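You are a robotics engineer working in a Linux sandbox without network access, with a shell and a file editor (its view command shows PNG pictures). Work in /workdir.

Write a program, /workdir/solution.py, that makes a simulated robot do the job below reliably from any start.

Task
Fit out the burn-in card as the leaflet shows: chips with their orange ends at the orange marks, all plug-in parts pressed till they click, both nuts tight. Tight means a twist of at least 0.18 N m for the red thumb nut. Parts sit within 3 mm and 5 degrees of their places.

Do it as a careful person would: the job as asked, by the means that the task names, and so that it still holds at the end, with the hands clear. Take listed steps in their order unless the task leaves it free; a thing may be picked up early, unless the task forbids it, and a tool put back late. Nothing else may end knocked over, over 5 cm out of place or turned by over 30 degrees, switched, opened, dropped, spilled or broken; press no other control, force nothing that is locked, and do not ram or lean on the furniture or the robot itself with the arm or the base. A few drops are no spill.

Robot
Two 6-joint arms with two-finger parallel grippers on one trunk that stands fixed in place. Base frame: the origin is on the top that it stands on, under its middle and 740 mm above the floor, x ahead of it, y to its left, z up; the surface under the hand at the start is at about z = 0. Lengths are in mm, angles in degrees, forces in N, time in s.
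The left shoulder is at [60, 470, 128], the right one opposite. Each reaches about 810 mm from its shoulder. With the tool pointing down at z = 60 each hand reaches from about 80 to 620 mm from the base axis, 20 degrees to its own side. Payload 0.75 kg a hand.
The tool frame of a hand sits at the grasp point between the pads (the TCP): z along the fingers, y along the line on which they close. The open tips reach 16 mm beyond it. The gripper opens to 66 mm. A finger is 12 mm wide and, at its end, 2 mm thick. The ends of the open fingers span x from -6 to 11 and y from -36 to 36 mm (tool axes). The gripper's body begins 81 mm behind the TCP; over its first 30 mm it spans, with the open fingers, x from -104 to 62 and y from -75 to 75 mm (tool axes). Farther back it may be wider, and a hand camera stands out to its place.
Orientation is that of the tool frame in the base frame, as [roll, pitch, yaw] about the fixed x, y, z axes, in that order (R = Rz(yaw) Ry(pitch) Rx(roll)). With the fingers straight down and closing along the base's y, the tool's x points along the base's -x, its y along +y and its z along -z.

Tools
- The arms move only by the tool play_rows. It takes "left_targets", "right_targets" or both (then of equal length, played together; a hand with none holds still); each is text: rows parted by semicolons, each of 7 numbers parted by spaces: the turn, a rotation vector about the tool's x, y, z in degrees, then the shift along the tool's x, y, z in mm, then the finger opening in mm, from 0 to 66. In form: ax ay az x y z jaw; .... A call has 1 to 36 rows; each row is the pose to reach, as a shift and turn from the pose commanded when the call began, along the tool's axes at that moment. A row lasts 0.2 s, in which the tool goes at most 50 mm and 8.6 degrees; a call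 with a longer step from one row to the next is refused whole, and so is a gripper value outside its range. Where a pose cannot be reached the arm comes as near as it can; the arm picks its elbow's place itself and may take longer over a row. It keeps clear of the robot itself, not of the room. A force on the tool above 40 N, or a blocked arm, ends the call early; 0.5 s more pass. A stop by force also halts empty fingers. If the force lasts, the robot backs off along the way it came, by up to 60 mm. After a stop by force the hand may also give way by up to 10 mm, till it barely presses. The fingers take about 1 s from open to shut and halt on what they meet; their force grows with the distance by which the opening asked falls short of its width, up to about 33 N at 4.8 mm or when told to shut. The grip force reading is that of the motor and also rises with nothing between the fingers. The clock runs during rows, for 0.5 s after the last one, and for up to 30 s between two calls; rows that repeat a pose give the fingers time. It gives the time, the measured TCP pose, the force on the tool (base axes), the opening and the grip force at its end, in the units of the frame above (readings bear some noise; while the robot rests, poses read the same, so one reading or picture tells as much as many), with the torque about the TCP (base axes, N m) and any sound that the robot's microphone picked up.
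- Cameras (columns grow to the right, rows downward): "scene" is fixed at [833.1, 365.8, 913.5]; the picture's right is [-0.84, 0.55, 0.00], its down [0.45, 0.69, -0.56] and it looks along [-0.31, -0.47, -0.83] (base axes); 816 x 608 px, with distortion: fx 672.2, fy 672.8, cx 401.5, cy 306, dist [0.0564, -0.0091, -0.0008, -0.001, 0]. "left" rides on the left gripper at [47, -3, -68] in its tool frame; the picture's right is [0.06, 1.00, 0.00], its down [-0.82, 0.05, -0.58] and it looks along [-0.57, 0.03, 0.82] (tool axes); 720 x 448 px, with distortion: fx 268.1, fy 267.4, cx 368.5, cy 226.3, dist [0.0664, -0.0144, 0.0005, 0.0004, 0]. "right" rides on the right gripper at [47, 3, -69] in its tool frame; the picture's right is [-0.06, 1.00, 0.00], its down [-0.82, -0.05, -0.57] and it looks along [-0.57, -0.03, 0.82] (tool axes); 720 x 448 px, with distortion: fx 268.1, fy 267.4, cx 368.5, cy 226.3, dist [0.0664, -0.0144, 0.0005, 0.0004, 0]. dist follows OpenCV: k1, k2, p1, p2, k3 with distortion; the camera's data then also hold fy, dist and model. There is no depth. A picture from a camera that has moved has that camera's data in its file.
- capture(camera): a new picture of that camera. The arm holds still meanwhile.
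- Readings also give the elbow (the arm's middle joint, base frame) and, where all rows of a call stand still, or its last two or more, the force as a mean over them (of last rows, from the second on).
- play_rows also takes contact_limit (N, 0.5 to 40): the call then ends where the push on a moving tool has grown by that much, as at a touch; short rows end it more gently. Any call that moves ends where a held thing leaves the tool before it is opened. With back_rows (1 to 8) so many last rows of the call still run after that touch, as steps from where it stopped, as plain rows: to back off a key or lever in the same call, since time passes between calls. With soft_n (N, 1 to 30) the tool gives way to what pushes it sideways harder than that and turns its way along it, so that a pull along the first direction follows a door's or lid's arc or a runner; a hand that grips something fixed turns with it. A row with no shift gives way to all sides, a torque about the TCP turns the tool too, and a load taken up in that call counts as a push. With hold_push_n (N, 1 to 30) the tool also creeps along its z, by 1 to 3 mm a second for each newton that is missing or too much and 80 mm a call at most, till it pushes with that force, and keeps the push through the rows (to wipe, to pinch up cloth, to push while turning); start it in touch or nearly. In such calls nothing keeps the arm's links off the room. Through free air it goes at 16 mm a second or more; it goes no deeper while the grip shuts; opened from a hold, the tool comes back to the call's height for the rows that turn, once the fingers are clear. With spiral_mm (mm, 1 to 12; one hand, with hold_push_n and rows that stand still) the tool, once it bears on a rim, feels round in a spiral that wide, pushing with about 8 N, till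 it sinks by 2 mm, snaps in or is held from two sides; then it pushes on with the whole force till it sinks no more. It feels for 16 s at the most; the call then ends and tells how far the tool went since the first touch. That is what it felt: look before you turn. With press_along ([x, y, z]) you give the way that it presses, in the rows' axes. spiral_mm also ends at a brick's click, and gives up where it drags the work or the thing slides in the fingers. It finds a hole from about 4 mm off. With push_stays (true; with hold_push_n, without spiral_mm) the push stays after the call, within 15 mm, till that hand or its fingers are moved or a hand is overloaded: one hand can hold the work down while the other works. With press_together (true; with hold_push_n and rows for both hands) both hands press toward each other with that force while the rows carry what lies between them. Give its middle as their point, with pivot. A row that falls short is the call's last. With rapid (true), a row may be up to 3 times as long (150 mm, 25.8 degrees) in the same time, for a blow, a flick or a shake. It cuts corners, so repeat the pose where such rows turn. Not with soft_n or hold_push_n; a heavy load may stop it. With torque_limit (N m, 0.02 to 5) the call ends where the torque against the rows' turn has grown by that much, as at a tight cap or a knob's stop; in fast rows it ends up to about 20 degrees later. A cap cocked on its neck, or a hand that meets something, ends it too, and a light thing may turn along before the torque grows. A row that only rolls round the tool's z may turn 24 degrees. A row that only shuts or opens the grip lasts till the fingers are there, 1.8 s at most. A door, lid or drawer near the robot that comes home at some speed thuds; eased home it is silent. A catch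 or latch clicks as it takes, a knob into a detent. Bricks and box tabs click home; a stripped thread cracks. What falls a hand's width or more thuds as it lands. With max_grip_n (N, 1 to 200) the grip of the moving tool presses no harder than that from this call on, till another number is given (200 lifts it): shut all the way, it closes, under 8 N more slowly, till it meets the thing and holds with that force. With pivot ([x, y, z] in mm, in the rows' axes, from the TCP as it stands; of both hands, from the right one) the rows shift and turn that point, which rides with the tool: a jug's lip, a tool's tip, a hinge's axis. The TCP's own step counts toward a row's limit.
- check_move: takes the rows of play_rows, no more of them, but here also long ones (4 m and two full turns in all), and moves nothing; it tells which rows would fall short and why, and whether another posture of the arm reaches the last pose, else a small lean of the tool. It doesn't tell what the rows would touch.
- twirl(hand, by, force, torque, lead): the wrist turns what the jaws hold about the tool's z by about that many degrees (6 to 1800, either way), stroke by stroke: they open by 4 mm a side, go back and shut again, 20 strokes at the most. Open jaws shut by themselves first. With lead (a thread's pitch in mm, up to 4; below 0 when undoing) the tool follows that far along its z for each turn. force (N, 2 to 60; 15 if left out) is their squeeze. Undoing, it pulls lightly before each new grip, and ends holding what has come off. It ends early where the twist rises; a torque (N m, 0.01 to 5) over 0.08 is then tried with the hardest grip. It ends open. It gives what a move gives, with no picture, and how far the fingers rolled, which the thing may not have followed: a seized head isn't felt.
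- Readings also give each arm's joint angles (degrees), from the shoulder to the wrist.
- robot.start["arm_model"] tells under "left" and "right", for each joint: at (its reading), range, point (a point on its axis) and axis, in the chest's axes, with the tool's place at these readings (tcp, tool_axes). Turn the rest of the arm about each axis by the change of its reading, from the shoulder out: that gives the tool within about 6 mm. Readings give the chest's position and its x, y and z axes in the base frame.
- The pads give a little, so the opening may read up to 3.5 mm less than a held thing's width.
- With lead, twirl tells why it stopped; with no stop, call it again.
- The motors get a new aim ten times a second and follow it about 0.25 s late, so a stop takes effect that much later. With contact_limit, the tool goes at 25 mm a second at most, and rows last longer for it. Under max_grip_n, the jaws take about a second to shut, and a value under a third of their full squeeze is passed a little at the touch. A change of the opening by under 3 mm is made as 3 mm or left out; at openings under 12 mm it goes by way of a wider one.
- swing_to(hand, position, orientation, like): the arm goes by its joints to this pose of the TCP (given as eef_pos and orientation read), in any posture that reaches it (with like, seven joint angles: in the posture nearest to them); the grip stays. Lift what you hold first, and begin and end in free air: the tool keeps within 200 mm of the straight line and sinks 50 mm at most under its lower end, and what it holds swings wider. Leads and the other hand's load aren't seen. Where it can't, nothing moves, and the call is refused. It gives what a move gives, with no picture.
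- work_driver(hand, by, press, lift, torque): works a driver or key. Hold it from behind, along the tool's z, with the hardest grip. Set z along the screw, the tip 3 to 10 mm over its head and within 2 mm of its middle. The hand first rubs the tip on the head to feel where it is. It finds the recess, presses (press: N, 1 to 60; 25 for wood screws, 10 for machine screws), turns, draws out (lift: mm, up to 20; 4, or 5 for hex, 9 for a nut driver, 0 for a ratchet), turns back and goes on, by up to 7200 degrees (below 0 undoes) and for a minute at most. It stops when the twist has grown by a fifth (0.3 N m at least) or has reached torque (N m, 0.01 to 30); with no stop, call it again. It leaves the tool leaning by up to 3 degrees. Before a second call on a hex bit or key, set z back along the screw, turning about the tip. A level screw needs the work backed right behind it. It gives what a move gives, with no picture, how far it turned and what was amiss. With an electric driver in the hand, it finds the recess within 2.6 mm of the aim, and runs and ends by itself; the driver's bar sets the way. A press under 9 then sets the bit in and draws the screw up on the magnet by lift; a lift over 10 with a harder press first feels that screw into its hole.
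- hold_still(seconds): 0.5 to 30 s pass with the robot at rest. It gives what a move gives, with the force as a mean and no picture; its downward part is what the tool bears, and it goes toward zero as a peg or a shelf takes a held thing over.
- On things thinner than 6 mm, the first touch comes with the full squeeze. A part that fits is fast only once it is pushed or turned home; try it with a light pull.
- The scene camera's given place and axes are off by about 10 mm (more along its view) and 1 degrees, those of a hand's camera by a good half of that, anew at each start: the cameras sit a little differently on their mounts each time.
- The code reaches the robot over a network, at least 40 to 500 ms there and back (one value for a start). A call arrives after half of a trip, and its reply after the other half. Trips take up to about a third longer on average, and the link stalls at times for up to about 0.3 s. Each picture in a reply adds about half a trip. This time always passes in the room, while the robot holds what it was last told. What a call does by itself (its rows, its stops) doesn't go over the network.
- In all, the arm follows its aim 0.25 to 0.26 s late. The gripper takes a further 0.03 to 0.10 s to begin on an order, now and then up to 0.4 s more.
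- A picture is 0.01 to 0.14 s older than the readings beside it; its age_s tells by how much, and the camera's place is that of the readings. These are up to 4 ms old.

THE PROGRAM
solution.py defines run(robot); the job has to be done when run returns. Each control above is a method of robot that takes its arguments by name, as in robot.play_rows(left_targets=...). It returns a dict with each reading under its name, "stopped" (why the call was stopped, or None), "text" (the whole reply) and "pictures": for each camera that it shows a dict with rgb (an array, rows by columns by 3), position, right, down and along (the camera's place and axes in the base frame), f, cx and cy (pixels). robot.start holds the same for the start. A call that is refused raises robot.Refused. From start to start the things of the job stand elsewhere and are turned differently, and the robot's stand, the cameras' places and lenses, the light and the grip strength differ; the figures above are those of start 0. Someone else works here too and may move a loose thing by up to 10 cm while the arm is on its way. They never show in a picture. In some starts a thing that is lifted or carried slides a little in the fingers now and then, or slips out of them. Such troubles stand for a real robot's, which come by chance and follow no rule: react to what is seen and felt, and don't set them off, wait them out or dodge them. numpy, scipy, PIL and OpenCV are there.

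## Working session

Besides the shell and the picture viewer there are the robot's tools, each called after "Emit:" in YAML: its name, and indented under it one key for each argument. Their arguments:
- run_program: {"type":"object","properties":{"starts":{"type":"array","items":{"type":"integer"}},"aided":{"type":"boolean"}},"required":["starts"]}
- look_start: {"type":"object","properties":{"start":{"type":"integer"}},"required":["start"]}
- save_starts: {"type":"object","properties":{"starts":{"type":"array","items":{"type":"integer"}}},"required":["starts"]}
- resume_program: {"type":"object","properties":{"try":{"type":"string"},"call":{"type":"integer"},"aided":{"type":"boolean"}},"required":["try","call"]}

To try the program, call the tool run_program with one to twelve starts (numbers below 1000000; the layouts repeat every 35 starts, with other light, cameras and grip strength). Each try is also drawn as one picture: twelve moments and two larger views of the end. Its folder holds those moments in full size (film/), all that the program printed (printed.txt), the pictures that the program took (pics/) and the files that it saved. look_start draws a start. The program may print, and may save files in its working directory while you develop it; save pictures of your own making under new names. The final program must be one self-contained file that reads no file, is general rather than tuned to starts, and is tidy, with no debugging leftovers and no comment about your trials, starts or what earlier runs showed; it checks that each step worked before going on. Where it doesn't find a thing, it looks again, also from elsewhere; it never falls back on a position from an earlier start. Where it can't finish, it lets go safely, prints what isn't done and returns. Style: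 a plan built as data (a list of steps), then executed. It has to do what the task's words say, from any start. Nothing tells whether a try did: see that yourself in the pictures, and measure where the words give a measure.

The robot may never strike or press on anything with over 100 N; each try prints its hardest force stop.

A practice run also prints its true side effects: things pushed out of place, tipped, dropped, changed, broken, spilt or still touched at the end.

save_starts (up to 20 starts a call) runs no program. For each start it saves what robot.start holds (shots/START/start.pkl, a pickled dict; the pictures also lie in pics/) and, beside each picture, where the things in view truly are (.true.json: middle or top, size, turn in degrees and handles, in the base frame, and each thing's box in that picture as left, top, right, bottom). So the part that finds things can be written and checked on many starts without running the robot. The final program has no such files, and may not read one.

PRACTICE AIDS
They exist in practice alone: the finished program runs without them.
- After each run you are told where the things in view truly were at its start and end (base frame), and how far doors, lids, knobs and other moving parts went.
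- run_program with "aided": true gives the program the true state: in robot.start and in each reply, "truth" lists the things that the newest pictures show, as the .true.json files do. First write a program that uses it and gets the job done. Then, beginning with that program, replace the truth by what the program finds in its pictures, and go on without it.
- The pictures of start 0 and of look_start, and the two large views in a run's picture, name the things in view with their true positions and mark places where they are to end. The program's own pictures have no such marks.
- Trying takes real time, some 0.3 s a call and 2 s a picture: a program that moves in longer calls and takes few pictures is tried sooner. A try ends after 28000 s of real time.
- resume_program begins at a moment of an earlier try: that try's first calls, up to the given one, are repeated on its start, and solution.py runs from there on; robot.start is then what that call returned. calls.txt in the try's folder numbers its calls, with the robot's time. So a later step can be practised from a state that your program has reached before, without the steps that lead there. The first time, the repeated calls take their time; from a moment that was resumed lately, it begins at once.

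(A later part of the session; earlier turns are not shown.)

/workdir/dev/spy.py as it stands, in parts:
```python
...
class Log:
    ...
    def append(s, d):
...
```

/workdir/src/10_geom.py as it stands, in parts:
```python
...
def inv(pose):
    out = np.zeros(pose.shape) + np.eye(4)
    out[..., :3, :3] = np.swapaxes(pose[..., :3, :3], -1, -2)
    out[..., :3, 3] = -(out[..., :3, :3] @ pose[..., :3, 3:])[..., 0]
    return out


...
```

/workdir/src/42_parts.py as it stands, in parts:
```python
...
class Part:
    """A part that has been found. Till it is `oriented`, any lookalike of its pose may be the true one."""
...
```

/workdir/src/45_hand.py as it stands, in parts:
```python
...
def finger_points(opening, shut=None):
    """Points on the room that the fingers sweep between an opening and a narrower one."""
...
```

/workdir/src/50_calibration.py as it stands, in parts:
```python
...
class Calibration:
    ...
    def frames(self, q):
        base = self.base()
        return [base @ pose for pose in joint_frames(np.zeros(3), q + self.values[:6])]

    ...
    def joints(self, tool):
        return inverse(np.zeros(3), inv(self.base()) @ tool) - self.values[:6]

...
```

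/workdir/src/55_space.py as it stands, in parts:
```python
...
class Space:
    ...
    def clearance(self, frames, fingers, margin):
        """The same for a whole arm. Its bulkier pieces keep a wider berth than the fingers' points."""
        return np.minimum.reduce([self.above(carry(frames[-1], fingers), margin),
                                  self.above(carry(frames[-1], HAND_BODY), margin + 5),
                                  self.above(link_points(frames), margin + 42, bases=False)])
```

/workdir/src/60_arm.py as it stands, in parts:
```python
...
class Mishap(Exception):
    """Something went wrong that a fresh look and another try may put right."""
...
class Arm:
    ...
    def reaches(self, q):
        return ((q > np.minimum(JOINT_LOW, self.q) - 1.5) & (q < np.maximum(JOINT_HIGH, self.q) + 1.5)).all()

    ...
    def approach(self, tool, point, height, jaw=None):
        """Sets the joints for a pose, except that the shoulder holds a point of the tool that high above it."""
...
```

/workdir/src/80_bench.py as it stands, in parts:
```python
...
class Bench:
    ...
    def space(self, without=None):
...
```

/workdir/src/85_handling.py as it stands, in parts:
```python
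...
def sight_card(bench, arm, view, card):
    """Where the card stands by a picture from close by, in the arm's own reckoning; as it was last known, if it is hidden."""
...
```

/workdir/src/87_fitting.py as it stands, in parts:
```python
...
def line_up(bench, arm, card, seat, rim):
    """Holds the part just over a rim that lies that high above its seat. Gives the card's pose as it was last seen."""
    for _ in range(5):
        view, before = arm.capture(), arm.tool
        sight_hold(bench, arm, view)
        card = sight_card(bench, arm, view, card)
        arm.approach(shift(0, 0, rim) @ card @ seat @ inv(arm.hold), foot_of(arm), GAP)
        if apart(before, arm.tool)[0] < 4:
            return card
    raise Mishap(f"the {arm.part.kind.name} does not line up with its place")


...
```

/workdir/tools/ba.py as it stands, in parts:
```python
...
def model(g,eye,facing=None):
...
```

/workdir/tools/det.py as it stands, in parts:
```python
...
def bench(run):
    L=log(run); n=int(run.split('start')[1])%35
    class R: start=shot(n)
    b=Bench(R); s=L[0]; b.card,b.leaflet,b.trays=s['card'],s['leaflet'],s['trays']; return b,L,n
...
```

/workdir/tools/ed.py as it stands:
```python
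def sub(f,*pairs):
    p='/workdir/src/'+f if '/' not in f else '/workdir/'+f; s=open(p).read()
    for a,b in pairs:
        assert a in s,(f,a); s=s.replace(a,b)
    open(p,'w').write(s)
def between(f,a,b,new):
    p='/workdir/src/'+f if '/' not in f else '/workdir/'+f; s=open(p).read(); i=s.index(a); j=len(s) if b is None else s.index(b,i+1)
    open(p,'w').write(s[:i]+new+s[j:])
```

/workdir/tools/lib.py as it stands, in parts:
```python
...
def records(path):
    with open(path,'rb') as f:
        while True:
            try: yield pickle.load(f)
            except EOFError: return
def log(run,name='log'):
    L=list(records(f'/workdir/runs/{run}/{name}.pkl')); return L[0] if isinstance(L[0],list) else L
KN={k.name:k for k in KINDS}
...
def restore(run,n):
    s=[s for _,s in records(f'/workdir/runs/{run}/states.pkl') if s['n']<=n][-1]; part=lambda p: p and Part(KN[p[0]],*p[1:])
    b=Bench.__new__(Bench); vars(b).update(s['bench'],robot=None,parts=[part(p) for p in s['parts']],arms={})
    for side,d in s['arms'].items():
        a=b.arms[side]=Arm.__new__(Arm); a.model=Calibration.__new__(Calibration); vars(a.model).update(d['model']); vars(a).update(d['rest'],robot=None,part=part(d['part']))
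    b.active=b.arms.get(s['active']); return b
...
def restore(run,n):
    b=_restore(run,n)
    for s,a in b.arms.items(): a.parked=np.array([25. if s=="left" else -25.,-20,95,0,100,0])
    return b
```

```bash
cd /workdir/tools && python - <<'E'
from ed import *
sub('87_fitting.py',
 ('''        card = sight_card(bench, arm, view, card)
        arm.approach(''','''        card, q = sight_card(bench, arm, view, card), arm.model.joints(bench.card @ seat @ inv(arm.hold))
        if not (arm.reaches(q) and bench.space().clearance(arm.model.frames(q), finger_points(arm.width), 0) > -1.5):
            raise Mishap(f"the {arm.part.kind.name} has slid too far in the fingers")
        arm.approach('''))
E
cat > slidchk.py <<'E'
from lib import *
for run in sys.argv[1:]:
    A=log(run); V={d['n']:d for d in A if d.get('tag')=='view'}; out=[]
    S=list(records(f'/workdir/runs/{run}/states.pkl'))
    for d in A:
        if d.get('tag')=='move' and d['move']: mv=d['move']
        if d.get('tag')!='hold' or V[d['n']]['who']!='line_up': continue
        b=restore(run,d['n']); b.parts=[Part(KN[n],p.copy(),False,s) for n,p,s in V[d['n']]['parts']]; a=b.arms[mv[0]]
        q=a.model.joints(mv[3]@inv(d['hold']))
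        c=b.space().clearance(a.model.frames(q),finger_points(mv[2]-1),0) if np.isfinite(q).all() else -99
        out.append((round(float(c),1),d['kind'][:4],d['n']))
    print(run,sorted(out)[:5])
E
ls ../runs | grep ^024 | xargs -P 4 -n 3 python slidchk.py | sort -V
```

```text
024_start2 [(-26.6, 'whit', 1020), (2.4, 'chip', 211), (2.5, 'chip', 100), (2.6, 'chip', 208), (2.8, 'chip', 176)]
024_start6 [(-0.5, 'clam', 555), (-0.5, 'clam', 566), (-0.2, 'clam', 545), (1.4, 'chip', 177), (1.5, 'chip', 172)]
024_start8 [(-0.0, 'clam', 575), (0.9, 'clam', 551), (1.0, 'chip', 195), (1.0, 'shor', 1855), (1.5, 'clam', 583)]
024_start13 [(-3.7, 'shor', 1964), (0.4, 'chip', 176), (0.5, 'chip', 199), (0.5, 'clam', 788), (1.2, 'chip', 169)]
024_start14 [(-1.3, 'chip', 303), (-1.2, 'chip', 298), (-0.6, 'chip', 426), (-0.6, 'chip', 430), (0.4, 'heat', 622)]
024_start15 [(-0.1, 'chip', 95), (-0.0, 'chip', 203), (0.0, 'chip', 208), (0.1, 'chip', 173), (0.2, 'chip', 168)]
024_start16 [(-8.2, 'shor', 2015), (-7.8, 'shor', 2025), (-0.8, 'red ', 1395), (-0.5, 'red ', 1390), (1.5, 'chip', 180)]
024_start18 [(-3.7, 'chip', 276), (-3.6, 'chip', 208), (-3.6, 'chip', 317), (-3.5, 'chip', 174), (-3.5, 'chip', 227)]
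024_start20 [(1.0, 'blue', 1192), (1.3, 'blue', 1184), (1.9, 'chip', 221), (2.0, 'chip', 226), (2.0, 'chip', 231)]
024_start21 [(-1.8, 'chip', 225), (-1.7, 'chip', 220), (1.3, 'chip', 180), (1.4, 'chip', 175), (1.5, 'shor', 1548)]
024_start22 [(-1.5, 'clam', 506), (-1.4, 'clam', 516), (-1.3, 'clam', 512), (0.0, 'clam', 922), (0.2, 'clam', 475)]
```

```bash
cd /workdir; ls; wc -l src/*; cat src/87_fitting.py
```

```text
__pycache__
build.sh
dev
drops.txt
pics
runs
shots
solution.py
src
src_bak012
src_bak022
start0
tools
view
    20 src/00_head.py
    87 src/10_geom.py
    56 src/20_kin.py
   221 src/30_view.py
    49 src/40_card.py
   154 src/42_parts.py
    66 src/45_hand.py
    61 src/50_calibration.py
    59 src/55_space.py
   278 src/60_arm.py
   140 src/65_room.py
   186 src/68_finding.py
   143 src/70_planner.py
   197 src/80_bench.py
   204 src/82_looking.py
   206 src/85_handling.py
   188 src/87_fitting.py
   112 src/88_nuts.py
   124 src/90_plan.py
  2551 total


# ---------------------------------------------------------------- fitting parts to the card

GAP = 3.5  # how far over a rim or a stud a part is lined up
HOPS = ((0, 0), (0, 0), (1, 0), (-1, 0), (0, .9), (0, -.9), (1, .9), (-1, -.9), (1, -.9), (-1, .9), (2, 0), (-2, 0))
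HELD_PUSHES = (14, 18, 21, 24)
BARE_PUSHES = ((12, 18, 24, 30), (12, 20, 38), (12, 20, 48))  # three tries, as a stop by force may cut one short


def line_up(bench, arm, card, seat, rim):
    """Holds the part just over a rim that lies that high above its seat. Gives the card's pose as it was last seen."""
    for _ in range(5):
        view, before = arm.capture(), arm.tool
        sight_hold(bench, arm, view)
        card, q = sight_card(bench, arm, view, card), arm.model.joints(bench.card @ seat @ inv(arm.hold))
        if not (arm.reaches(q) and bench.space().clearance(arm.model.frames(q), finger_points(arm.width), 0) > -1.5):
            raise Mishap(f"the {arm.part.kind.name} has slid too far in the fingers")
        arm.approach(shift(0, 0, rim) @ card @ seat @ inv(arm.hold), foot_of(arm), GAP)
        if apart(before, arm.tool)[0] < 4:
            return card
    raise Mishap(f"the {arm.part.kind.name} does not line up with its place")


def proud(arm, place):
    """How far the held part's highest corner is from being down at a place."""
    return (arm.part.kind.solid(arm.tool @ arm.hold) - arm.part.kind.solid(place))[:, 2].max()


def entries(bench, arm, seat, rim, push=0):
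    """Lowers the held part past a rim, feeling for the way in. Yields its place whenever it seems to have entered."""
    card, depth = bench.card, 4 if push else np.clip(rim - 4, 6, 11)
    bring(bench, arm, card @ seat, rim + 22)
    for along, across in HOPS:
        card = line_up(bench, arm, card, seat, rim)
        place, tool, foot = card @ seat, card @ seat @ inv(arm.hold), foot_of(arm)
        floor, sideways = carry(tool, foot)[2], unit(tool[:3, 1] * (1, 1, 0))
        tool = shift(across * sideways + along * np.cross(sideways, Z) + rim * Z) @ tool
        arm.trim(tool, foot, turning=min(2, arm.part.kind.size[0] / 57))
        LOG.append(dict(tag="line", hop=(along, across), error=offset(tool @ shift(foot), arm.tool @ shift(foot))))
        arm.lower(floor + rim - depth, foot)
        touch, aim = arm.height(foot) - floor, arm.aim
        LOG.append(dict(tag="touch", below=rim - touch, error=offset(tool @ shift(foot), arm.tool @ shift(foot))))
        if touch > rim + 5:
            arm.part.oriented = False
            bench.lost.append(place[:3, 3])
            raise Mishap(f"the {arm.part.kind.name} meets something over its place")
        if push:
            arm.press(arm.tool, push, foot)
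        sight_hold(bench, arm, arm.capture())
        LOG.append(dict(tag="touch", below=rim - arm.height(foot) + floor, corner=rim - proud(arm, place), error=offset(tool @ shift(foot), arm.tool @ shift(foot)), clicked=arm.clicked))
        if arm.clicked or proud(arm, place) < rim - (.7 if push else min(.45 * depth, 3.5)):
            yield place
        arm.ease(aim, rest=0)
        arm.hang(floor + rim + GAP, foot)


def press_home(arm, point, pushes):
    """Presses harder and harder, till a click is heard, the tool strays, or the force is too much for the arm."""
    contact = arm.tool
    with contextlib.suppress(Mishap):
        for force in pushes:
            if arm.clicked or arm.part and np.linalg.norm(arm.force) > 35:
                break
            arm.press(contact, force, point, 3 if arm.part else 1)
            strayed = carry(arm.tool, point) - carry(contact, point)
            LOG.append(dict(tag="press", force=force, strayed=strayed, read=arm.force, clicked=arm.clicked))
            if np.linalg.norm(strayed[:2]) > 1.8 or strayed[2] < -8:
                break


def sight_seat(bench, arm, view, part, seat):
    """Measures a part on the card. Gives how it is nudged off its seat, or None where it is not there."""
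    card = sight_card(bench, arm, view, bench.card)
    part.pose = card @ inv(bench.card) @ part.pose
    seen = measure(bench, part, view, (1.5, 1.5, .7, .5, .5, 2))
    part.pose = bench.card @ inv(card) @ (part.pose if seen is None else seen)
    LOG.append(dict(tag="off", error=None if seen is None else offset(card @ seat, seen)))
    return None if seen is None else offset(card @ seat, seen)


def sits_right(bench, part, seat, views):
    """Whether a part sits right, by the last picture or else by new ones. If it does not, it counts as loose."""
    for fresh in (not views, True, True):
        if fresh:
            look_anew(bench, part.pose[:3, 3], 150, views)
        part.pose = bench.card @ seat
        off = sight_seat(bench, bench.active, views[-1], part, seat)
        if off is not None and np.linalg.norm(off[:3]) < 2.5 and np.linalg.norm(off[3:5 + (part.kind is not NUT)]) < 4:
            return True
    bench.done.discard(part.site)
    part.site, part.oriented = None, False
    return False


def tamp(bench, part, seat):
    """Presses a part that stands in its socket with the shut fingertips. Tells whether it is home.

    A click between two calls goes unheard, so a part that is fully down and bears the hardest push is home, too.
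    """
    pokes, arms = Grasps.pokes(part.kind), list(bench.arms.values())
    costs = np.array([hold_costs(arm, bench.space(part), part.pose[None], pokes, 2.)[0] for arm in arms])
    which, how = np.unravel_index(costs.argmin(), costs.shape)
    arm, poke = bench.use(arms[which].side), inv(bench.card) @ part.pose @ pokes.poses[how]
    arm.travel(arm.model.joints(shift(0, 0, HOVER) @ bench.card @ poke), bench.space(), OPEN)
    tool, arm.clicked, down = sight_card(bench, arm, arm.capture(), bench.card) @ poke, False, False
    arm.grip(0)
    for pushes in BARE_PUSHES:
        arm.approach(tool, TIP, 6)
        arm.trim(tool, TIP, .5)
        left = arm.lower(carry(tool, TIP)[2] - 5, TIP) - 5
        LOG.append(dict(tag="note", what="tamp", left=left, over=left + offset(bench.card @ seat, part.pose)[2], lean=np.degrees(np.arccos(-tool[2, 2]))))
        if standing := -3.5 < left < 4:
            down |= abs(left + offset(bench.card @ seat, part.pose)[2]) < 1.3
            press_home(arm, TIP, pushes)
        arm.relax()
        if arm.clicked or not standing:
            break
        arm.rise(12, 8)
        arm.regain_aim()
    with contextlib.suppress(Mishap):
        arm.rise(HOVER, 8)
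    return arm.clicked or down


def found_in(bench, step):
    """The part that already stands in a step's place, the right way round; or None."""
    seats = bench.card @ step.seat @ step.kind.equals
    for part in loose_parts(bench, seats[0])[:1]:
        if part.kind is step.kind and apart(part.pose, seats[0])[0] < 10 and inspect(bench, part):
            off = offset(seats, part.pose)
            if ((np.linalg.norm(off[:, :2], axis=1) < 2.5) & (np.linalg.norm(off[:, 3:], axis=1) < 6)).any():
                return part
    return None


def insert(bench, step):
    """Sets a part into its socket and presses it till it clicks, with bare fingertips if the grip does not manage."""
    arm, seat = fetch(bench, step.kind, step.seat)
    for place in entries(bench, arm, seat, step.rim, 10):
        press_home(arm, foot_of(arm), HELD_PUSHES)
        left = proud(arm, place)
        LOG.append(dict(tag="note", what="pressed", left=left, clicked=arm.clicked))
        if arm.clicked or left < min(4.5, step.rim - 1.5):
            part = let_go(bench, arm, shift(0, 0, 0 if arm.clicked else left) @ bench.card @ seat)
            if arm.clicked or tamp(bench, part, seat):
                return part
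            part.oriented = False
            break
    raise Mishap(f"the {step.kind.name} does not click into {step.name}")


def plug_in(bench, step):
    part = found_in(bench, step)
    if part is None or not tamp(bench, part, step.seat):
        part = insert(bench, step)
    part.pose, part.site = bench.card @ step.seat, step.name


def lower_on(bench, step):
    """Lowers a part over what is to keep it in place, lets go, and sees that it sits right."""
    arm, seat = fetch(bench, step.kind, step.seat)
    for place in entries(bench, arm, seat, step.rim):
        foot, tool = foot_of(arm), place @ inv(arm.hold)
        if (left := arm.height(foot) - carry(tool, foot)[2]) > 10:
            descend(arm, tool, Z, left, foot)
        arm.lower(carry(tool, foot)[2] - 3, foot)
        LOG.append(dict(tag="note", what="laid", left=proud(arm, place), error=offset(place, arm.tool @ arm.hold)))
        if offset(place, arm.tool @ arm.hold)[2] < 2.5:
            part = let_go(bench, arm, bench.card @ seat)
            if sits_right(bench, part, seat, [arm.capture()]):
                return part
            break
    raise Mishap(f"the {step.kind.name} does not go down at {step.name}")


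def lay_on(bench, step):
    part = found_in(bench, step)
    if part is None or not sits_right(bench, part, step.seat, []):
        part = lower_on(bench, step)
    part.site, part.seat = step.name, step.seat


def check_sinks(bench, _):
    """Nothing holds the heat sinks down yet, and later they cannot be put right."""
    for part in [part for part in bench.parts if part.kind is SINK and part.site]:
        if not sits_right(bench, part, part.seat, []):
            raise Mishap("a heat sink has shifted")
```

```bash
cd /workdir; sed -i 's/finger_points(arm.width), 0) > -1.5):/finger_points(arm.width), 0) > -2.5):/' src/87_fitting.py; cat src/00_head.py src/10_geom.py src/20_kin.py src/30_view.py src/40_card.py src/42_parts.py
```

```text
"""Fits out the burn-in card: chips, heat sinks, clamp bar, thumb nuts and plug-in parts.

The card's known shape calibrates the arms and the cameras. Parts are found by colour and
measured by fitting boxes to their edges. A planner chooses hands and grasps, and turns or
passes on a part by way of the table where one grasp will not do.

Lengths are in mm, angles in degrees, and poses are 4 x 4 matrices in the base frame.
"""
import collections
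import contextlib
import copy
import functools
import itertools
from dataclasses import dataclass, field

import cv2
import numpy as np
from scipy.optimize import least_squares
from scipy.spatial.transform import Rotation


# ---------------------------------------------------------------- geometry

X, Y, Z = np.eye(3)
CORNERS = np.array(list(itertools.product((-.5, .5), repeat=3)))


def unit(v):
    return v / np.maximum(np.linalg.norm(v, axis=-1, keepdims=True), 1e-12)


def shift(x, y=None, z=None):
    """Pose(s) of a pure translation, from a vector or from three numbers."""
    v = np.asarray(x if y is None else (x, y, z), float)
    pose = np.zeros(v.shape[:-1] + (4, 4)) + np.eye(4)
    pose[..., :3, 3] = v
    return pose


def turn(axis, angle):
    """Pose(s) of a turn about axis 0, 1 or 2."""
    a = np.radians(np.asarray(angle, float))
    i, j = (axis + 1) % 3, (axis + 2) % 3
    pose = np.zeros(a.shape + (4, 4)) + np.eye(4)
    pose[..., i, i] = pose[..., j, j] = np.cos(a)
    pose[..., j, i] = np.sin(a)
    pose[..., i, j] = -np.sin(a)
    return pose


def twist(v):
    """Pose(s) from a shift and a rotation vector, six numbers each."""
    v = np.asarray(v, float)
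    pose = shift(v[..., :3])
    pose[..., :3, :3] = Rotation.from_rotvec(v[..., 3:].reshape(-1, 3), degrees=True).as_matrix().reshape(v.shape[:-1] + (3, 3))
    return pose


def untwist(pose):
    turned = Rotation.from_matrix(pose[..., :3, :3]).as_rotvec(degrees=True)
    return np.concatenate([pose[..., :3, 3], turned], -1)


def frame(x, y, z, origin=(0, 0, 0)):
    pose = shift(origin)
    pose[:3, :3] = Rotation.from_matrix(np.column_stack([x, y, z])).as_matrix()
    return pose


def inv(pose):
    out = np.zeros(pose.shape) + np.eye(4)
    out[..., :3, :3] = np.swapaxes(pose[..., :3, :3], -1, -2)
    out[..., :3, 3] = -(out[..., :3, :3] @ pose[..., :3, 3:])[..., 0]
    return out


def carry(pose, points):
    """Points moved by one pose, or by each pose of a stack."""
    points = np.asarray(points, float)
    if pose.ndim == 2:
        return points @ pose[:3, :3].T + pose[:3, 3]
    return points @ np.swapaxes(pose[..., :3, :3], -1, -2) + pose[..., None, :3, 3]


def nudge(pose, v):
    """The pose(s) shifted, and turned about their own origin, along the base axes."""
    out = twist(v) @ pose
    out[..., :3, 3] = pose[..., :3, 3] + np.asarray(v)[..., :3]
    return out


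def offset(pose, other):
    """The nudge that brings a pose to the other one."""
    v = untwist(other @ inv(pose))
    v[..., :3] = other[..., :3, 3] - pose[..., :3, 3]
    return v


def apart(pose, other):
    """Distance and angle between two poses."""
    v = offset(pose, other)
    return np.linalg.norm(v[..., :3], axis=-1), np.linalg.norm(v[..., 3:], axis=-1)


def heading(v):
    return np.degrees(np.arctan2(v[..., 1], v[..., 0]))


# ---------------------------------------------------------------- kinematics

JOINT_AXES = (2, 1, 1, 2, 1, 2)
LINKS = shift([(0, 0, 0), (59.55, 0, 300), (0, 0, 200), (0, 0, 100), (0, 0, 0), (0, 0, 199.75)])
JOINT_LOW = np.array([-100, -40, 19, -150, 8, -170.])
JOINT_HIGH = np.array([100, 68, 160, 150, 122, 170.])


def joint_frames(shoulder, q):
    """The frame of each joint after its turn, and last that of the tool."""
    pose, frames = shift(shoulder), []
    for k, axis in enumerate(JOINT_AXES):
        frames.append(pose @ turn(axis, q[..., k]))
        pose = frames[-1] @ LINKS[k]
    return frames + [pose]


def forward(shoulder, q):
    return joint_frames(shoulder, q)[-1]


def inverse(shoulder, tool):
    """Joint angles (elbow up, wrist unflipped) for tool pose(s); NaN where out of reach."""
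    wrist = (tool @ inv(LINKS[5]))[..., :3, 3] - shoulder
    upper, fore = np.linalg.norm(LINKS[1, :3, 3]), LINKS[2, 2, 3] + LINKS[3, 2, 3]
    crook = np.arctan2(LINKS[1, 0, 3], LINKS[1, 2, 3])
    span = np.linalg.norm(wrist, axis=-1)
    with np.errstate(invalid="ignore"):
        lift = np.arccos((upper ** 2 + span ** 2 - fore ** 2) / (2 * upper * span))
        bend = np.arccos((span ** 2 - upper ** 2 - fore ** 2) / (2 * upper * fore))
    q = [heading(wrist), np.degrees(np.arccos(wrist[..., 2] / span) - lift - crook), np.degrees(bend + crook)]
    rest = inv(turn(2, q[0]) @ turn(1, q[1] + q[2])) @ tool
    q += [heading(rest[..., :3, 2]), np.degrees(np.arccos(np.clip(rest[..., 2, 2], -1, 1))),
          np.degrees(np.arctan2(rest[..., 2, 1], -rest[..., 2, 0]))]
    return np.stack(q, -1)


def within_limits(q, margin=0.):
    return ((q >= JOINT_LOW + margin) & (q <= JOINT_HIGH - margin)).all(-1)


def stretch(q):
    """How unsteady the arm is for being stretched: 0 with a square elbow, and 1 when that is 20 degrees from straight."""
    return (1 / np.sin(np.radians(np.clip(q[..., 2] - 11, 5, 90))) - 1) ** 1.5 / 3


def jacobian(shoulder, q):
    """The tool's nudge for one degree of each joint, as columns."""
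    return offset(forward(shoulder, q), forward(shoulder, q + .01 * np.eye(6))).T / .01


def joints_near(shoulder, q, tool):
    """Refines coarse joint angles by the finer reading of the tool's pose."""
    slopes = jacobian(shoulder, q)
    return q + slopes.T @ np.linalg.solve(slopes @ slopes.T + .05 * np.eye(6), offset(forward(shoulder, q), tool))

# ---------------------------------------------------------------- pictures and edges


def ramp(value, low, high):
    return np.clip((value - low) / (high - low), 0, 1)


def colour_maps(rgb):
    """How much each pixel looks like each colour, from 0 to 100. The beige table sets the white balance."""
    logs = np.log(rgb + 8)
    u, v = logs[..., 0] - logs[..., 1], logs[..., 2] - logs[..., 1]
    table = (np.abs(u - .02) < .08) & (np.abs(v + .13) < .08) & (rgb[..., 1] > 130)
    if table.sum() > 5000:
        u, v = u - np.median(u[table]) + .02, v - np.median(v[table]) - .13
    hue, strength, light = np.degrees(np.arctan2(v, u)), np.hypot(u, v), rgb.max(2)
    bluish = (v + .13 - u + .02) / .63  # 0 on the table, 1 on a tray
    plain = ramp(np.abs(u + v + .08), .2, .12) * ramp(bluish, .1, .2) * ramp(bluish, .8, .62)
    dark = cv2.morphologyEx(ramp(light, 90, 55) * ramp(strength, .65, .45), cv2.MORPH_CLOSE, np.ones((5, 5)))
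    tan = ramp(v, -.17, -.21) * ramp(u, -.04, .01) * ramp(np.abs(hue + 62), 30, 22)
    shaded = ramp(light, 135, 105) * ramp(bluish, .35, .22) * ramp(u, -.25, -.15)
    maps = {"red": ramp(strength, .2, .45) * ramp(np.abs(hue), 36, 24),
            "orange": ramp(strength, .35, .6) * ramp(np.abs(hue + 54), 22, 15),
            "yellow": ramp(strength, .3, .55) * ramp(np.abs(hue + 87), 19, 12),
            "blue": ramp(v, .32, .48) * ramp(v + .5 * u, .14, .24) * ramp(u, 0, -.15),
            "drab": np.maximum(dark, plain),
            "table": ramp(np.hypot(u - .02, v + .13), .11, .07) * ramp(light, 90, 120),
            "dark": ramp(light, 130, 90),
            "tan": tan,
            "chip": cv2.morphologyEx(np.maximum(tan, shaded), cv2.MORPH_CLOSE, np.ones((5, 5)))}
    return {name: (100 * value).astype(np.uint8) for name, value in maps.items()}


class View:
    """A picture with its lens and the best known pose of its camera."""

    def __init__(self, picture):
        self.rgb = np.ascontiguousarray(picture["rgb"][..., :3])
        self.smooth = cv2.GaussianBlur(self.rgb.astype(np.float32), (0, 0), .7)
        self.free = np.ones(self.rgb.shape[:2], np.uint8)
        self.pose = frame(picture["right"], picture["down"], picture["along"], picture["position"])
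        self.focal = np.array([picture["f"], picture.get("fy", picture["f"])], float)
        self.centre = np.array([picture["cx"], picture["cy"]], float)
        self.dist = np.array(picture.get("dist", np.zeros(5)), float)
        self.q = self.opening = None  # of the arm that carries the camera
        self.colours = {}

    @property
    def eye(self):
        return self.pose[:3, 3]

    def project(self, points):
        """Pixels of points; those far outside the field of view stay outside the picture."""
        local = carry(inv(self.pose), points)
        plane = local[..., :2] / np.maximum(local[..., 2:], 1e-3)
        x, y = plane[..., 0], plane[..., 1]
        k1, k2, p1, p2, k3 = self.dist
        r2 = np.minimum(x * x + y * y, 3.)
        x, y = np.clip(x, -1.7, 1.7), np.clip(y, -1.7, 1.7)
        skew = np.stack([2 * p1 * x * y + p2 * (r2 + 2 * x * x), p1 * (r2 + 2 * y * y) + 2 * p2 * x * y], -1)
        bent = plane * (1 + r2 * (k1 + r2 * (k2 + r2 * k3)))[..., None] + skew
        return np.clip(bent * self.focal + self.centre, -2e4, 2e4)

    def rays(self, pixels):
        plane = (np.asarray(pixels, float) - self.centre) / self.focal
        plane = cv2.undistortPoints(plane.reshape(-1, 1, 2), np.eye(3), self.dist).reshape(plane.shape)
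        return np.concatenate([plane, np.ones(plane.shape[:-1] + (1,))], -1) @ self.pose[:3, :3].T

    def at_height(self, pixels, z):
        rays = self.rays(pixels)
        return self.eye + rays * ((z - self.eye[2]) / np.minimum(rays[..., 2:], -1e-3))

    def sample(self, pixels, image=None, nearest=False):
        image = self.smooth if image is None else image
        grid = np.asarray(pixels, np.float32)
        flat = grid.reshape(-1, grid.shape[-2] if grid.ndim > 1 else 1, 2)
        out = cv2.remap(image, flat, None, cv2.INTER_NEAREST if nearest else cv2.INTER_LINEAR)
        return out.reshape(grid.shape[:-1] + image.shape[2:])

    def shows(self, points):
        return self.sample(self.project(points), self.free, nearest=True) > 0

    def unmasked(self, pose):
        view = copy.copy(self)
        view.pose, view.free = pose, np.ones_like(self.free)
        return view

    def without(self, solids, margin=0):
        """The same picture with the pixels of these solids left out, and so many more around them."""
        view = copy.copy(self)
        view.free = self.free.copy()
        for solid in solids:
            if (outline := self.outline(solid)) is not None:
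                cv2.fillConvexPoly(view.free, outline, 0, shift=4)
                cv2.polylines(view.free, [outline], True, 0, 2 * margin + 1, shift=4)
        return view

    def likeness(self, colour):
        if not self.colours:
            self.colours.update(colour_maps(self.smooth))
        return self.colours[colour]

    def tinted(self, colour):
        """The same picture in grey, bright where it has that colour."""
        view = copy.copy(self)
        view.smooth = cv2.cvtColor(self.likeness(colour), cv2.COLOR_GRAY2RGB).astype(np.float32)
        return view

    def outline(self, solid):
        """The outline of as much of a solid as lies before the camera, in sixteenths of a pixel; or None."""
        depths = carry(inv(self.pose), solid)[:, 2] - 10
        ahead = depths > 0
        shares = depths[ahead, None] / (depths[ahead, None] - depths[~ahead])
        cuts = solid[ahead, None] + shares[..., None] * (solid[~ahead] - solid[ahead, None])
        points = np.vstack([solid[ahead], cuts.reshape(-1, 3)])
        return cv2.convexHull(np.round(self.project(points) * 16).astype(np.int32)) if ahead.any() else None


@dataclass
class Edges:
    """Points on a model's edges. Where `tint` is set, that mix of colours falls towards `outward`."""
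    points: np.ndarray
    along: np.ndarray
    outward: np.ndarray
    tint: np.ndarray

    @staticmethod
    def line(start, end, outward, count, tint=(0, 0, 0), trim=.85):
        start, end = np.asarray(start, float), np.asarray(end, float)
        steps = .5 + trim * ((np.arange(count) + .5) / count - .5)
        rows = [np.tile(np.asarray(v, float), (count, 1)) for v in (unit(end - start), outward, tint)]
        return Edges(start + steps[:, None] * (end - start), *rows)

    @staticmethod
    def join(pieces):
        return Edges(*(np.concatenate(c) for c in zip(*((e.points, e.along, e.outward, e.tint) for e in pieces))))

    def moved(self, pose):
        spin = pose[:3, :3].T
        return Edges(carry(pose, self.points), self.along @ spin, self.outward @ spin, self.tint)

    def only(self, keep):
        return Edges(self.points[keep], self.along[keep], self.outward[keep], self.tint[keep])


def seek_edges(view, edges, radius):
    """Searches across each edge point. Gives image normals, offsets in pixels, strengths and visibility."""
    pixels = view.project(edges.points)
    along = unit(view.project(edges.points + .3 * edges.along) - pixels)
    normal = along[:, ::-1] * (-1, 1)
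    normal *= np.where(((view.project(edges.points + .3 * edges.outward) - pixels) * normal).sum(1) < 0, -1, 1)[:, None]
    steps = np.arange(-radius - 1, radius + 1.01, .5)
    across = pixels[:, None] + normal[:, None] * steps[:, None]
    profile = sum(view.sample(across + k * along[:, None]) for k in (-1.5, 0, 1.5)) / 3
    free = view.sample(across, view.free, nearest=True) > 0
    fall = profile[:, :-2] - profile[:, 2:]
    response = np.where(edges.tint.any(1)[:, None], (fall * edges.tint[:, None]).sum(2), np.linalg.norm(fall, axis=2))
    before, peak, after = response[:, :-2], response[:, 1:-1], response[:, 2:]
    steps = steps[2:-2]
    score = np.where((peak >= before) & (peak >= after) & free[:, :-4] & free[:, 4:], peak, 0)
    best = np.arange(len(pixels)), (score * np.exp(-.5 * (steps / radius) ** 2)).argmax(1)
    curve = np.minimum(before[best] - 2 * peak[best] + after[best], -1e-6)
    found = steps[best[1]] + np.clip(.25 * (before[best] - after[best]) / curve, -.5, .5)
    middle = len(steps) // 2 + 2
    return normal, found, score[best], free[:, middle - 2:middle + 3].all(1)


def edge_support(view, edges, moves):
    """How clearly a picture shows each edge point after each move: up to 1, and about 0 in clutter or out of sight."""
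    pixels = view.project(carry(moves, edges.points))
    along = 1.6 * unit(view.project(carry(moves, edges.points + .3 * edges.along)) - pixels)
    across, lengthwise = (np.linalg.norm(view.sample(pixels + step) - view.sample(pixels - step), axis=-1)
                          for step in (along[..., ::-1] * (-1, 1), along))
    return (across - lengthwise) / (across + lengthwise + 12) * view.sample(pixels, view.free, nearest=True)


@dataclass
class Fit:
    pose: np.ndarray
    information: np.ndarray
    hits: int
    seen: int

    @property
    def share(self):
        return self.hits / max(self.seen, 1)


def fit_edges(views, model, pose, spread, radii, least=3., prior=None):
    """Fits the pose of a model, given as model(eye) -> Edges in its own frame, to pictures.

    `spread` tells how far each of the six nudges from `prior` (the start, if left out) is likely to go.
    """
    prior = pose if prior is None else prior
    stiffness = np.diag(1 / np.asarray(spread, float) ** 2) if np.ndim(spread) == 1 else np.linalg.inv(spread)
    information, hits, seen = np.zeros((6, 6)), 0, 0
    for radius in radii:
        rows, gaps, seen = [np.zeros((0, 6))], [np.zeros(0)], 0
        for view in views:
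            edges = model(carry(inv(pose), view.eye)).moved(pose)
            edges = edges.only(view.shows(edges.points)) if len(edges.points) else edges
            if not len(edges.points):
                continue
            normal, found, strength, visible = seek_edges(view, edges, radius)
            good = visible & (strength > least)
            points = edges.points[good]
            slope = view.project(points[:, None] + .05 * np.eye(3)) - view.project(points)[:, None]
            slope = (slope * normal[good][:, None]).sum(2) / .05
            rows.append(np.hstack([slope, np.radians(np.cross(points - pose[:3, 3], slope))]))
            gaps.append(found[good])
            seen += visible.sum()
        rows, gaps = np.vstack(rows), np.concatenate(gaps)
        strayed, step, noise = offset(prior, pose), np.zeros(6), max(.5, radius / 4)
        for _ in range(5):
            weights = 1 / (noise ** 2 + (gaps - rows @ step) ** 2)
            information = rows.T @ (rows * weights[:, None])
            step = np.linalg.solve(information + stiffness, rows.T @ (weights * gaps) - stiffness @ strayed)
        pose = nudge(pose, step)
        hits = int((np.abs(gaps - rows @ step) < .8).sum())
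    return Fit(pose, information, hits, int(seen))


# ---------------------------------------------------------------- the card

BOARD_Z = 23.6
BOARD_SIZE = (185., 264.5)
CARD_SIZE = (190., 270., BOARD_Z)
STUD_TOP = 92.
STUDS = {"S1": (-55., -118.), "S2": (-55., 118.)}
CHANNELS = (-75., -25., 25., 75.)
MARK = (-30.3, 5.5, 30.5)  # the orange mark of each channel: x, length, width
# Sockets by name: middle (x, y), outer size (x, y) and height, in the card's frame.
SOCKETS = {
    **{f"U{k + 1}": (-55., y, 42., 34., 5.7) for k, y in enumerate(CHANNELS)},
    **{f"R{k + 1}": (8., y, 36., 26., 8.6) for k, y in enumerate(CHANNELS)},
    "F1": (64., -100., 21., 32., 8.6), "F2": (64., -58., 21., 32., 8.6),
    "J1": (64., -8., 32., 21., 8.6), "J2": (64., 34., 32., 21., 8.6),
    "K1": (64., 94., 30., 38., 8.6),
}
WHITE, BLACK, ORANGE, GREEN = (.5, 0, .5), (0, -1, 0), (1, -.5, -.5), (-1, 1, 0)


def rectangle(x, y, z, length, width, counts, tint):
    """The four sides of a level rectangle, each as (outward, middle, edges)."""
    for outward, count in zip((X, -X, Y, -Y), counts):
        middle = np.array([x, y, z]) + outward * (length / 2, width / 2, 0)
        half = np.cross(Z, outward) * (length / 2, width / 2, 0)
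        yield outward, middle, Edges.line(middle - half, middle + half, outward, count, tint)


def card_outline():
    """All edges of the card, and for each point on which side of its wall the eye has to be (0: any)."""
    pieces = []
    for name, (x, y, length, width, height) in SOCKETS.items():
        black = name.startswith("U")
        top = rectangle(x, y, BOARD_Z + height, length, width, [4] * 4, BLACK if black else WHITE)
        pieces += [(e, -1 if black else 0) for _, _, e in top]
        if black:
            pieces += [(e, 1) for _, _, e in rectangle(x, y, BOARD_Z, length, width, [4] * 4, BLACK)]
            pieces += [(e, 0) for _, _, e in rectangle(MARK[0], y, BOARD_Z, *MARK[1:], [3, 0, 1, 1], ORANGE)]
    pieces += [(e, 0) for _, _, e in rectangle(0, 0, BOARD_Z, *BOARD_SIZE, [24, 24, 18, 18], GREEN)]
    return Edges.join([e for e, _ in pieces]), np.concatenate([np.full(len(e.points), s) for e, s in pieces])


CARD_EDGES, CARD_EDGE_SIDES = card_outline()


def card_edges(eye):
    return CARD_EDGES.only(CARD_EDGE_SIDES * ((eye - CARD_EDGES.points) * CARD_EDGES.outward).sum(1) >= 0)



# ---------------------------------------------------------------- the parts

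TURNS = np.array([frame(x, y, np.cross(x, y)) for x, y in itertools.product(np.vstack([np.eye(3), -np.eye(3)]), repeat=2)
                  if x @ y == 0])


def block(pose, size):
    return carry(pose, CORNERS * size)


@dataclass(eq=False)
class Kind:
    """A kind of part: a prism about its z, which points up once it is fitted."""
    name: str
    colour: str
    size: tuple
    count: int
    sides: int = 4
    bevel: float = .35
    marks: tuple = ()  # level patches: x, y, z, length, width, colour
    holes: tuple = ()  # through holes along z: x, diameter
    hub: float = 0.  # how far a collar stands out below
    fins: int = 0  # plates across x, whose tips are all there is of the top
    label: tuple = None  # what tells the top from the other faces: length, width, and its ink
    shade: float = None  # tells drab kinds apart: the log of their brightness against the ground
    clarity: float = 1.  # how well it stands out in pictures
    halves: int = 2  # in how many turns about z it fits its place
    flips: bool = False  # whether it also fits upside down
    closings: tuple = (0, 1, 2)  # the axes along which fingers can close on it

    def __post_init__(self):
        self.size = np.array(self.size, float)
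        angles = np.arange(self.sides) * 360 / self.sides
        normals = carry(turn(2, angles), [X])[:, 0]
        ring = carry(turn(2, angles + 180 / self.sides), [X])[:, 0] / np.cos(np.pi / self.sides)
        tops, feet = ((ring + way * Z) * (self.size - self.bevel) / 2 for way in (1, -1))
        self.corners = np.vstack([tops, feet])
        lines = [line for k in range(self.sides) for line in (
            (tops[k - 1], tops[k], Z, normals[k]), (feet[k - 1], feet[k], -Z, normals[k]),
            (feet[k], tops[k], normals[k], normals[(k + 1) % self.sides]))]
        counts = [int(np.clip(np.linalg.norm(b - a) / 3.5, 2, 30)) for a, b, _, _ in lines]
        combs = [self.fins > 0 and m[2] > .5 and abs(n[1]) > .5 for _, _, m, n in lines]
        counts = np.where(combs, self.fins, counts)
        self.rims = Edges.join([Edges.line(a, b, m + n, count, trim=1.06 if comb else .85)
                                for (a, b, m, n), count, comb in zip(lines, counts, combs)])
        self.rim_faces = np.repeat([line[2:] for line in lines], counts, 0)
        self.details = [(1, edges) for x, y, z, length, width, _ in self.marks
                        for _, _, edges in rectangle(x, y, z, length, width, [3] * 4, (0, 0, 0))]
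        ring = carry(turn(2, np.arange(0, 360, 30)), [X])[:, 0]
        self.details += [(way, Edges((x, 0, z) + diameter / 2 * ring, np.cross(Z, ring), ring, 0 * ring))
                         for x, diameter in self.holes for way, z in ((1, self.size[2] / 2), (-1, self.foot))]
        self.skin = np.vstack([self.rims.points[::2], self.solid(np.eye(4))])
        # Turns that leave the outline nearly as it is, and those after which the part fits its place just as well.
        self.lookalikes = TURNS[np.abs(np.abs(TURNS[:, :3, :3]) @ self.size - self.size).max(1) < 4.5]
        self.equals = turn(2, np.arange(self.halves) * 360 / self.halves)
        if self.flips:
            self.equals = np.vstack([self.equals, self.equals @ turn(0, 180)])

    def facing(self, eyes):
        """For each rim point, the cosines under which its two faces are seen."""
        return (unit(eyes[..., None, :] - self.rims.points)[..., None, :] * self.rim_faces).sum(-1)

    def silhouette(self, eye):
        facing = self.facing(eye)
        edges = self.rims.only(facing.prod(1) < 0)
        edges.tint = np.full_like(edges.tint, 1 / 3)
        return edges

    def edges(self, eye):
        facing = self.facing(eye)
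        creases = (facing.min(1) > .25) & (np.abs((self.rim_faces[:, 0] * self.rim_faces[:, 1]).sum(1)) < .1)
        end_on = np.abs((unit(eye - self.rims.points) * self.rims.along).sum(1)) > .94
        seen = [self.rims.only(((facing.prod(1) < 0) | creases) & ~end_on)]
        return Edges.join(seen + [e for way, e in self.details if way * unit(eye - e.points[0])[2] > .3])

    def rests(self):
        """The distinct ways to lie on a level top, as turns."""
        ways = []
        for way in TURNS:
            twins = self.lookalikes if self.label else self.equals
            if not any(np.allclose((way @ twin)[2, :3], old[2, :3]) for twin in twins for old in ways):
                ways.append(way)
        return np.array(ways)

    def tops(self):
        """The turns between which only a look at the top can decide."""
        if self.marks:
            return self.lookalikes
        return np.array(list({tuple(np.round(way[:3, 2])): way for way in self.lookalikes}.values()))

    @property
    def squat(self):
        """Whether it lies best the way that it is fitted."""
        return self.size[2] < self.size[:2].min()

    @property
    def foot(self):
        return -self.size[2] / 2 - self.hub

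    def solid(self, pose):
        patches = [(0, 0, self.foot, *self.size[:2] / 2)] + [mark[:5] for mark in self.marks]
        patches = [block(pose @ shift(x, y, z), (length, width, 0)) for x, y, z, length, width in patches]
        return np.concatenate([carry(pose, self.corners), *patches], -2)

    def set_on(self, poses, height):
        """The poses, raised or lowered till the part's lowest point is at that height."""
        return shift((height - self.solid(poses)[..., 2].min(-1))[..., None] * Z) @ poses


# Inks: the colours that they add, and a window (across, along; in half millimetres) that their strokes never fill.
DARK_INK, PALE_INK = ((-.6, -.4, 0), (3, 15)), ((.5, .5, 0), (3, 15))
GOLD, FIN_TIPS = ((.2, .2, -.4), (15, 3)), ((.2, .2, 0), (15, 15))
CHIP = Kind("chip", "chip", (34, 25.5, 12.6), 4, bevel=0, halves=1,
            marks=((-2.27, 0, 8.5, 18.1, 18.1, "dark"), (13.65, 0, 6.3, 6.7, 25.5, "orange")))
SINK = Kind("heat sink", "drab", (44, 35.8, 28.4), 4, bevel=0, fins=10, label=(36, 26, FIN_TIPS), shade=-1.3, clarity=.9)
BAR = Kind("clamp bar", "drab", (262, 20, 10), 1, bevel=0, holes=((-118, 10), (118, 10)), shade=.15, clarity=.65, flips=True, closings=(1,))
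NUT = Kind("thumb nut", "red", (29, 29, 12), 2, sides=12, bevel=0, holes=((0, 8.5),), hub=4., halves=12, closings=(0,))
YELLOW_LOAD = Kind("yellow load module", "yellow", (28, 18, 28), 1, label=(5, 12, DARK_INK))
RED_LOAD = Kind("red load module", "red", (28, 18, 28), 1, label=(5, 12, PALE_INK))
WHITE_LOAD = Kind("white load module", "drab", (28, 18, 28), 1, label=(5, 12, DARK_INK), shade=.22, clarity=.85)
BLUE_LOAD = Kind("blue load module", "blue", (28, 18, 28), 1, label=(5, 12, PALE_INK))
FUSE = Kind("fuse holder", "orange", (24, 13, 26), 2, label=(15, 6, DARK_INK))
RELAY = Kind("relay", "drab", (30, 22, 34), 1, label=(20, 7, DARK_INK), shade=0.)
PLUG = Kind("shorting plug", "drab", (24, 13, 26), 2, label=(17, 4, GOLD), shade=-1.)
KINDS = [BAR, CHIP, SINK, NUT, YELLOW_LOAD, RED_LOAD, WHITE_LOAD, BLUE_LOAD, FUSE, RELAY, PLUG]


@dataclass(eq=False)
class Part:
    """A part that has been found. Till it is `oriented`, any lookalike of its pose may be the true one."""
    kind: Kind
    pose: np.ndarray
    oriented: bool = False
    site: str = None  # where on the card it has been fitted
    seat: np.ndarray = None  # and its pose there, in the card's frame
    turned: float = 0.  # how far a nut has been run down

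    def solid(self):
        return self.kind.solid(self.pose)

    def core(self):
        """Points along the part's middle line."""
        length = self.kind.size[0] - self.kind.size[1]
        return carry(self.pose, np.linspace(-length / 2, length / 2, 1 + int(length / 5))[:, None] * X)

    def may_hide(self, other, eye):
        nearer = np.linalg.norm(self.pose[:3, 3] - eye) < np.linalg.norm(other.pose[:3, 3] - eye)
        return nearer and self.solid()[:, 2].max() > other.solid()[:, 2].min() + 4

    def overlaps(self, other):
        return any((np.abs(carry(inv(one.pose), two.core())) < one.kind.size / 2 + two.kind.size.min() / 5).all(1).any()
                   for one, two in ((self, other), (other, self)))
```

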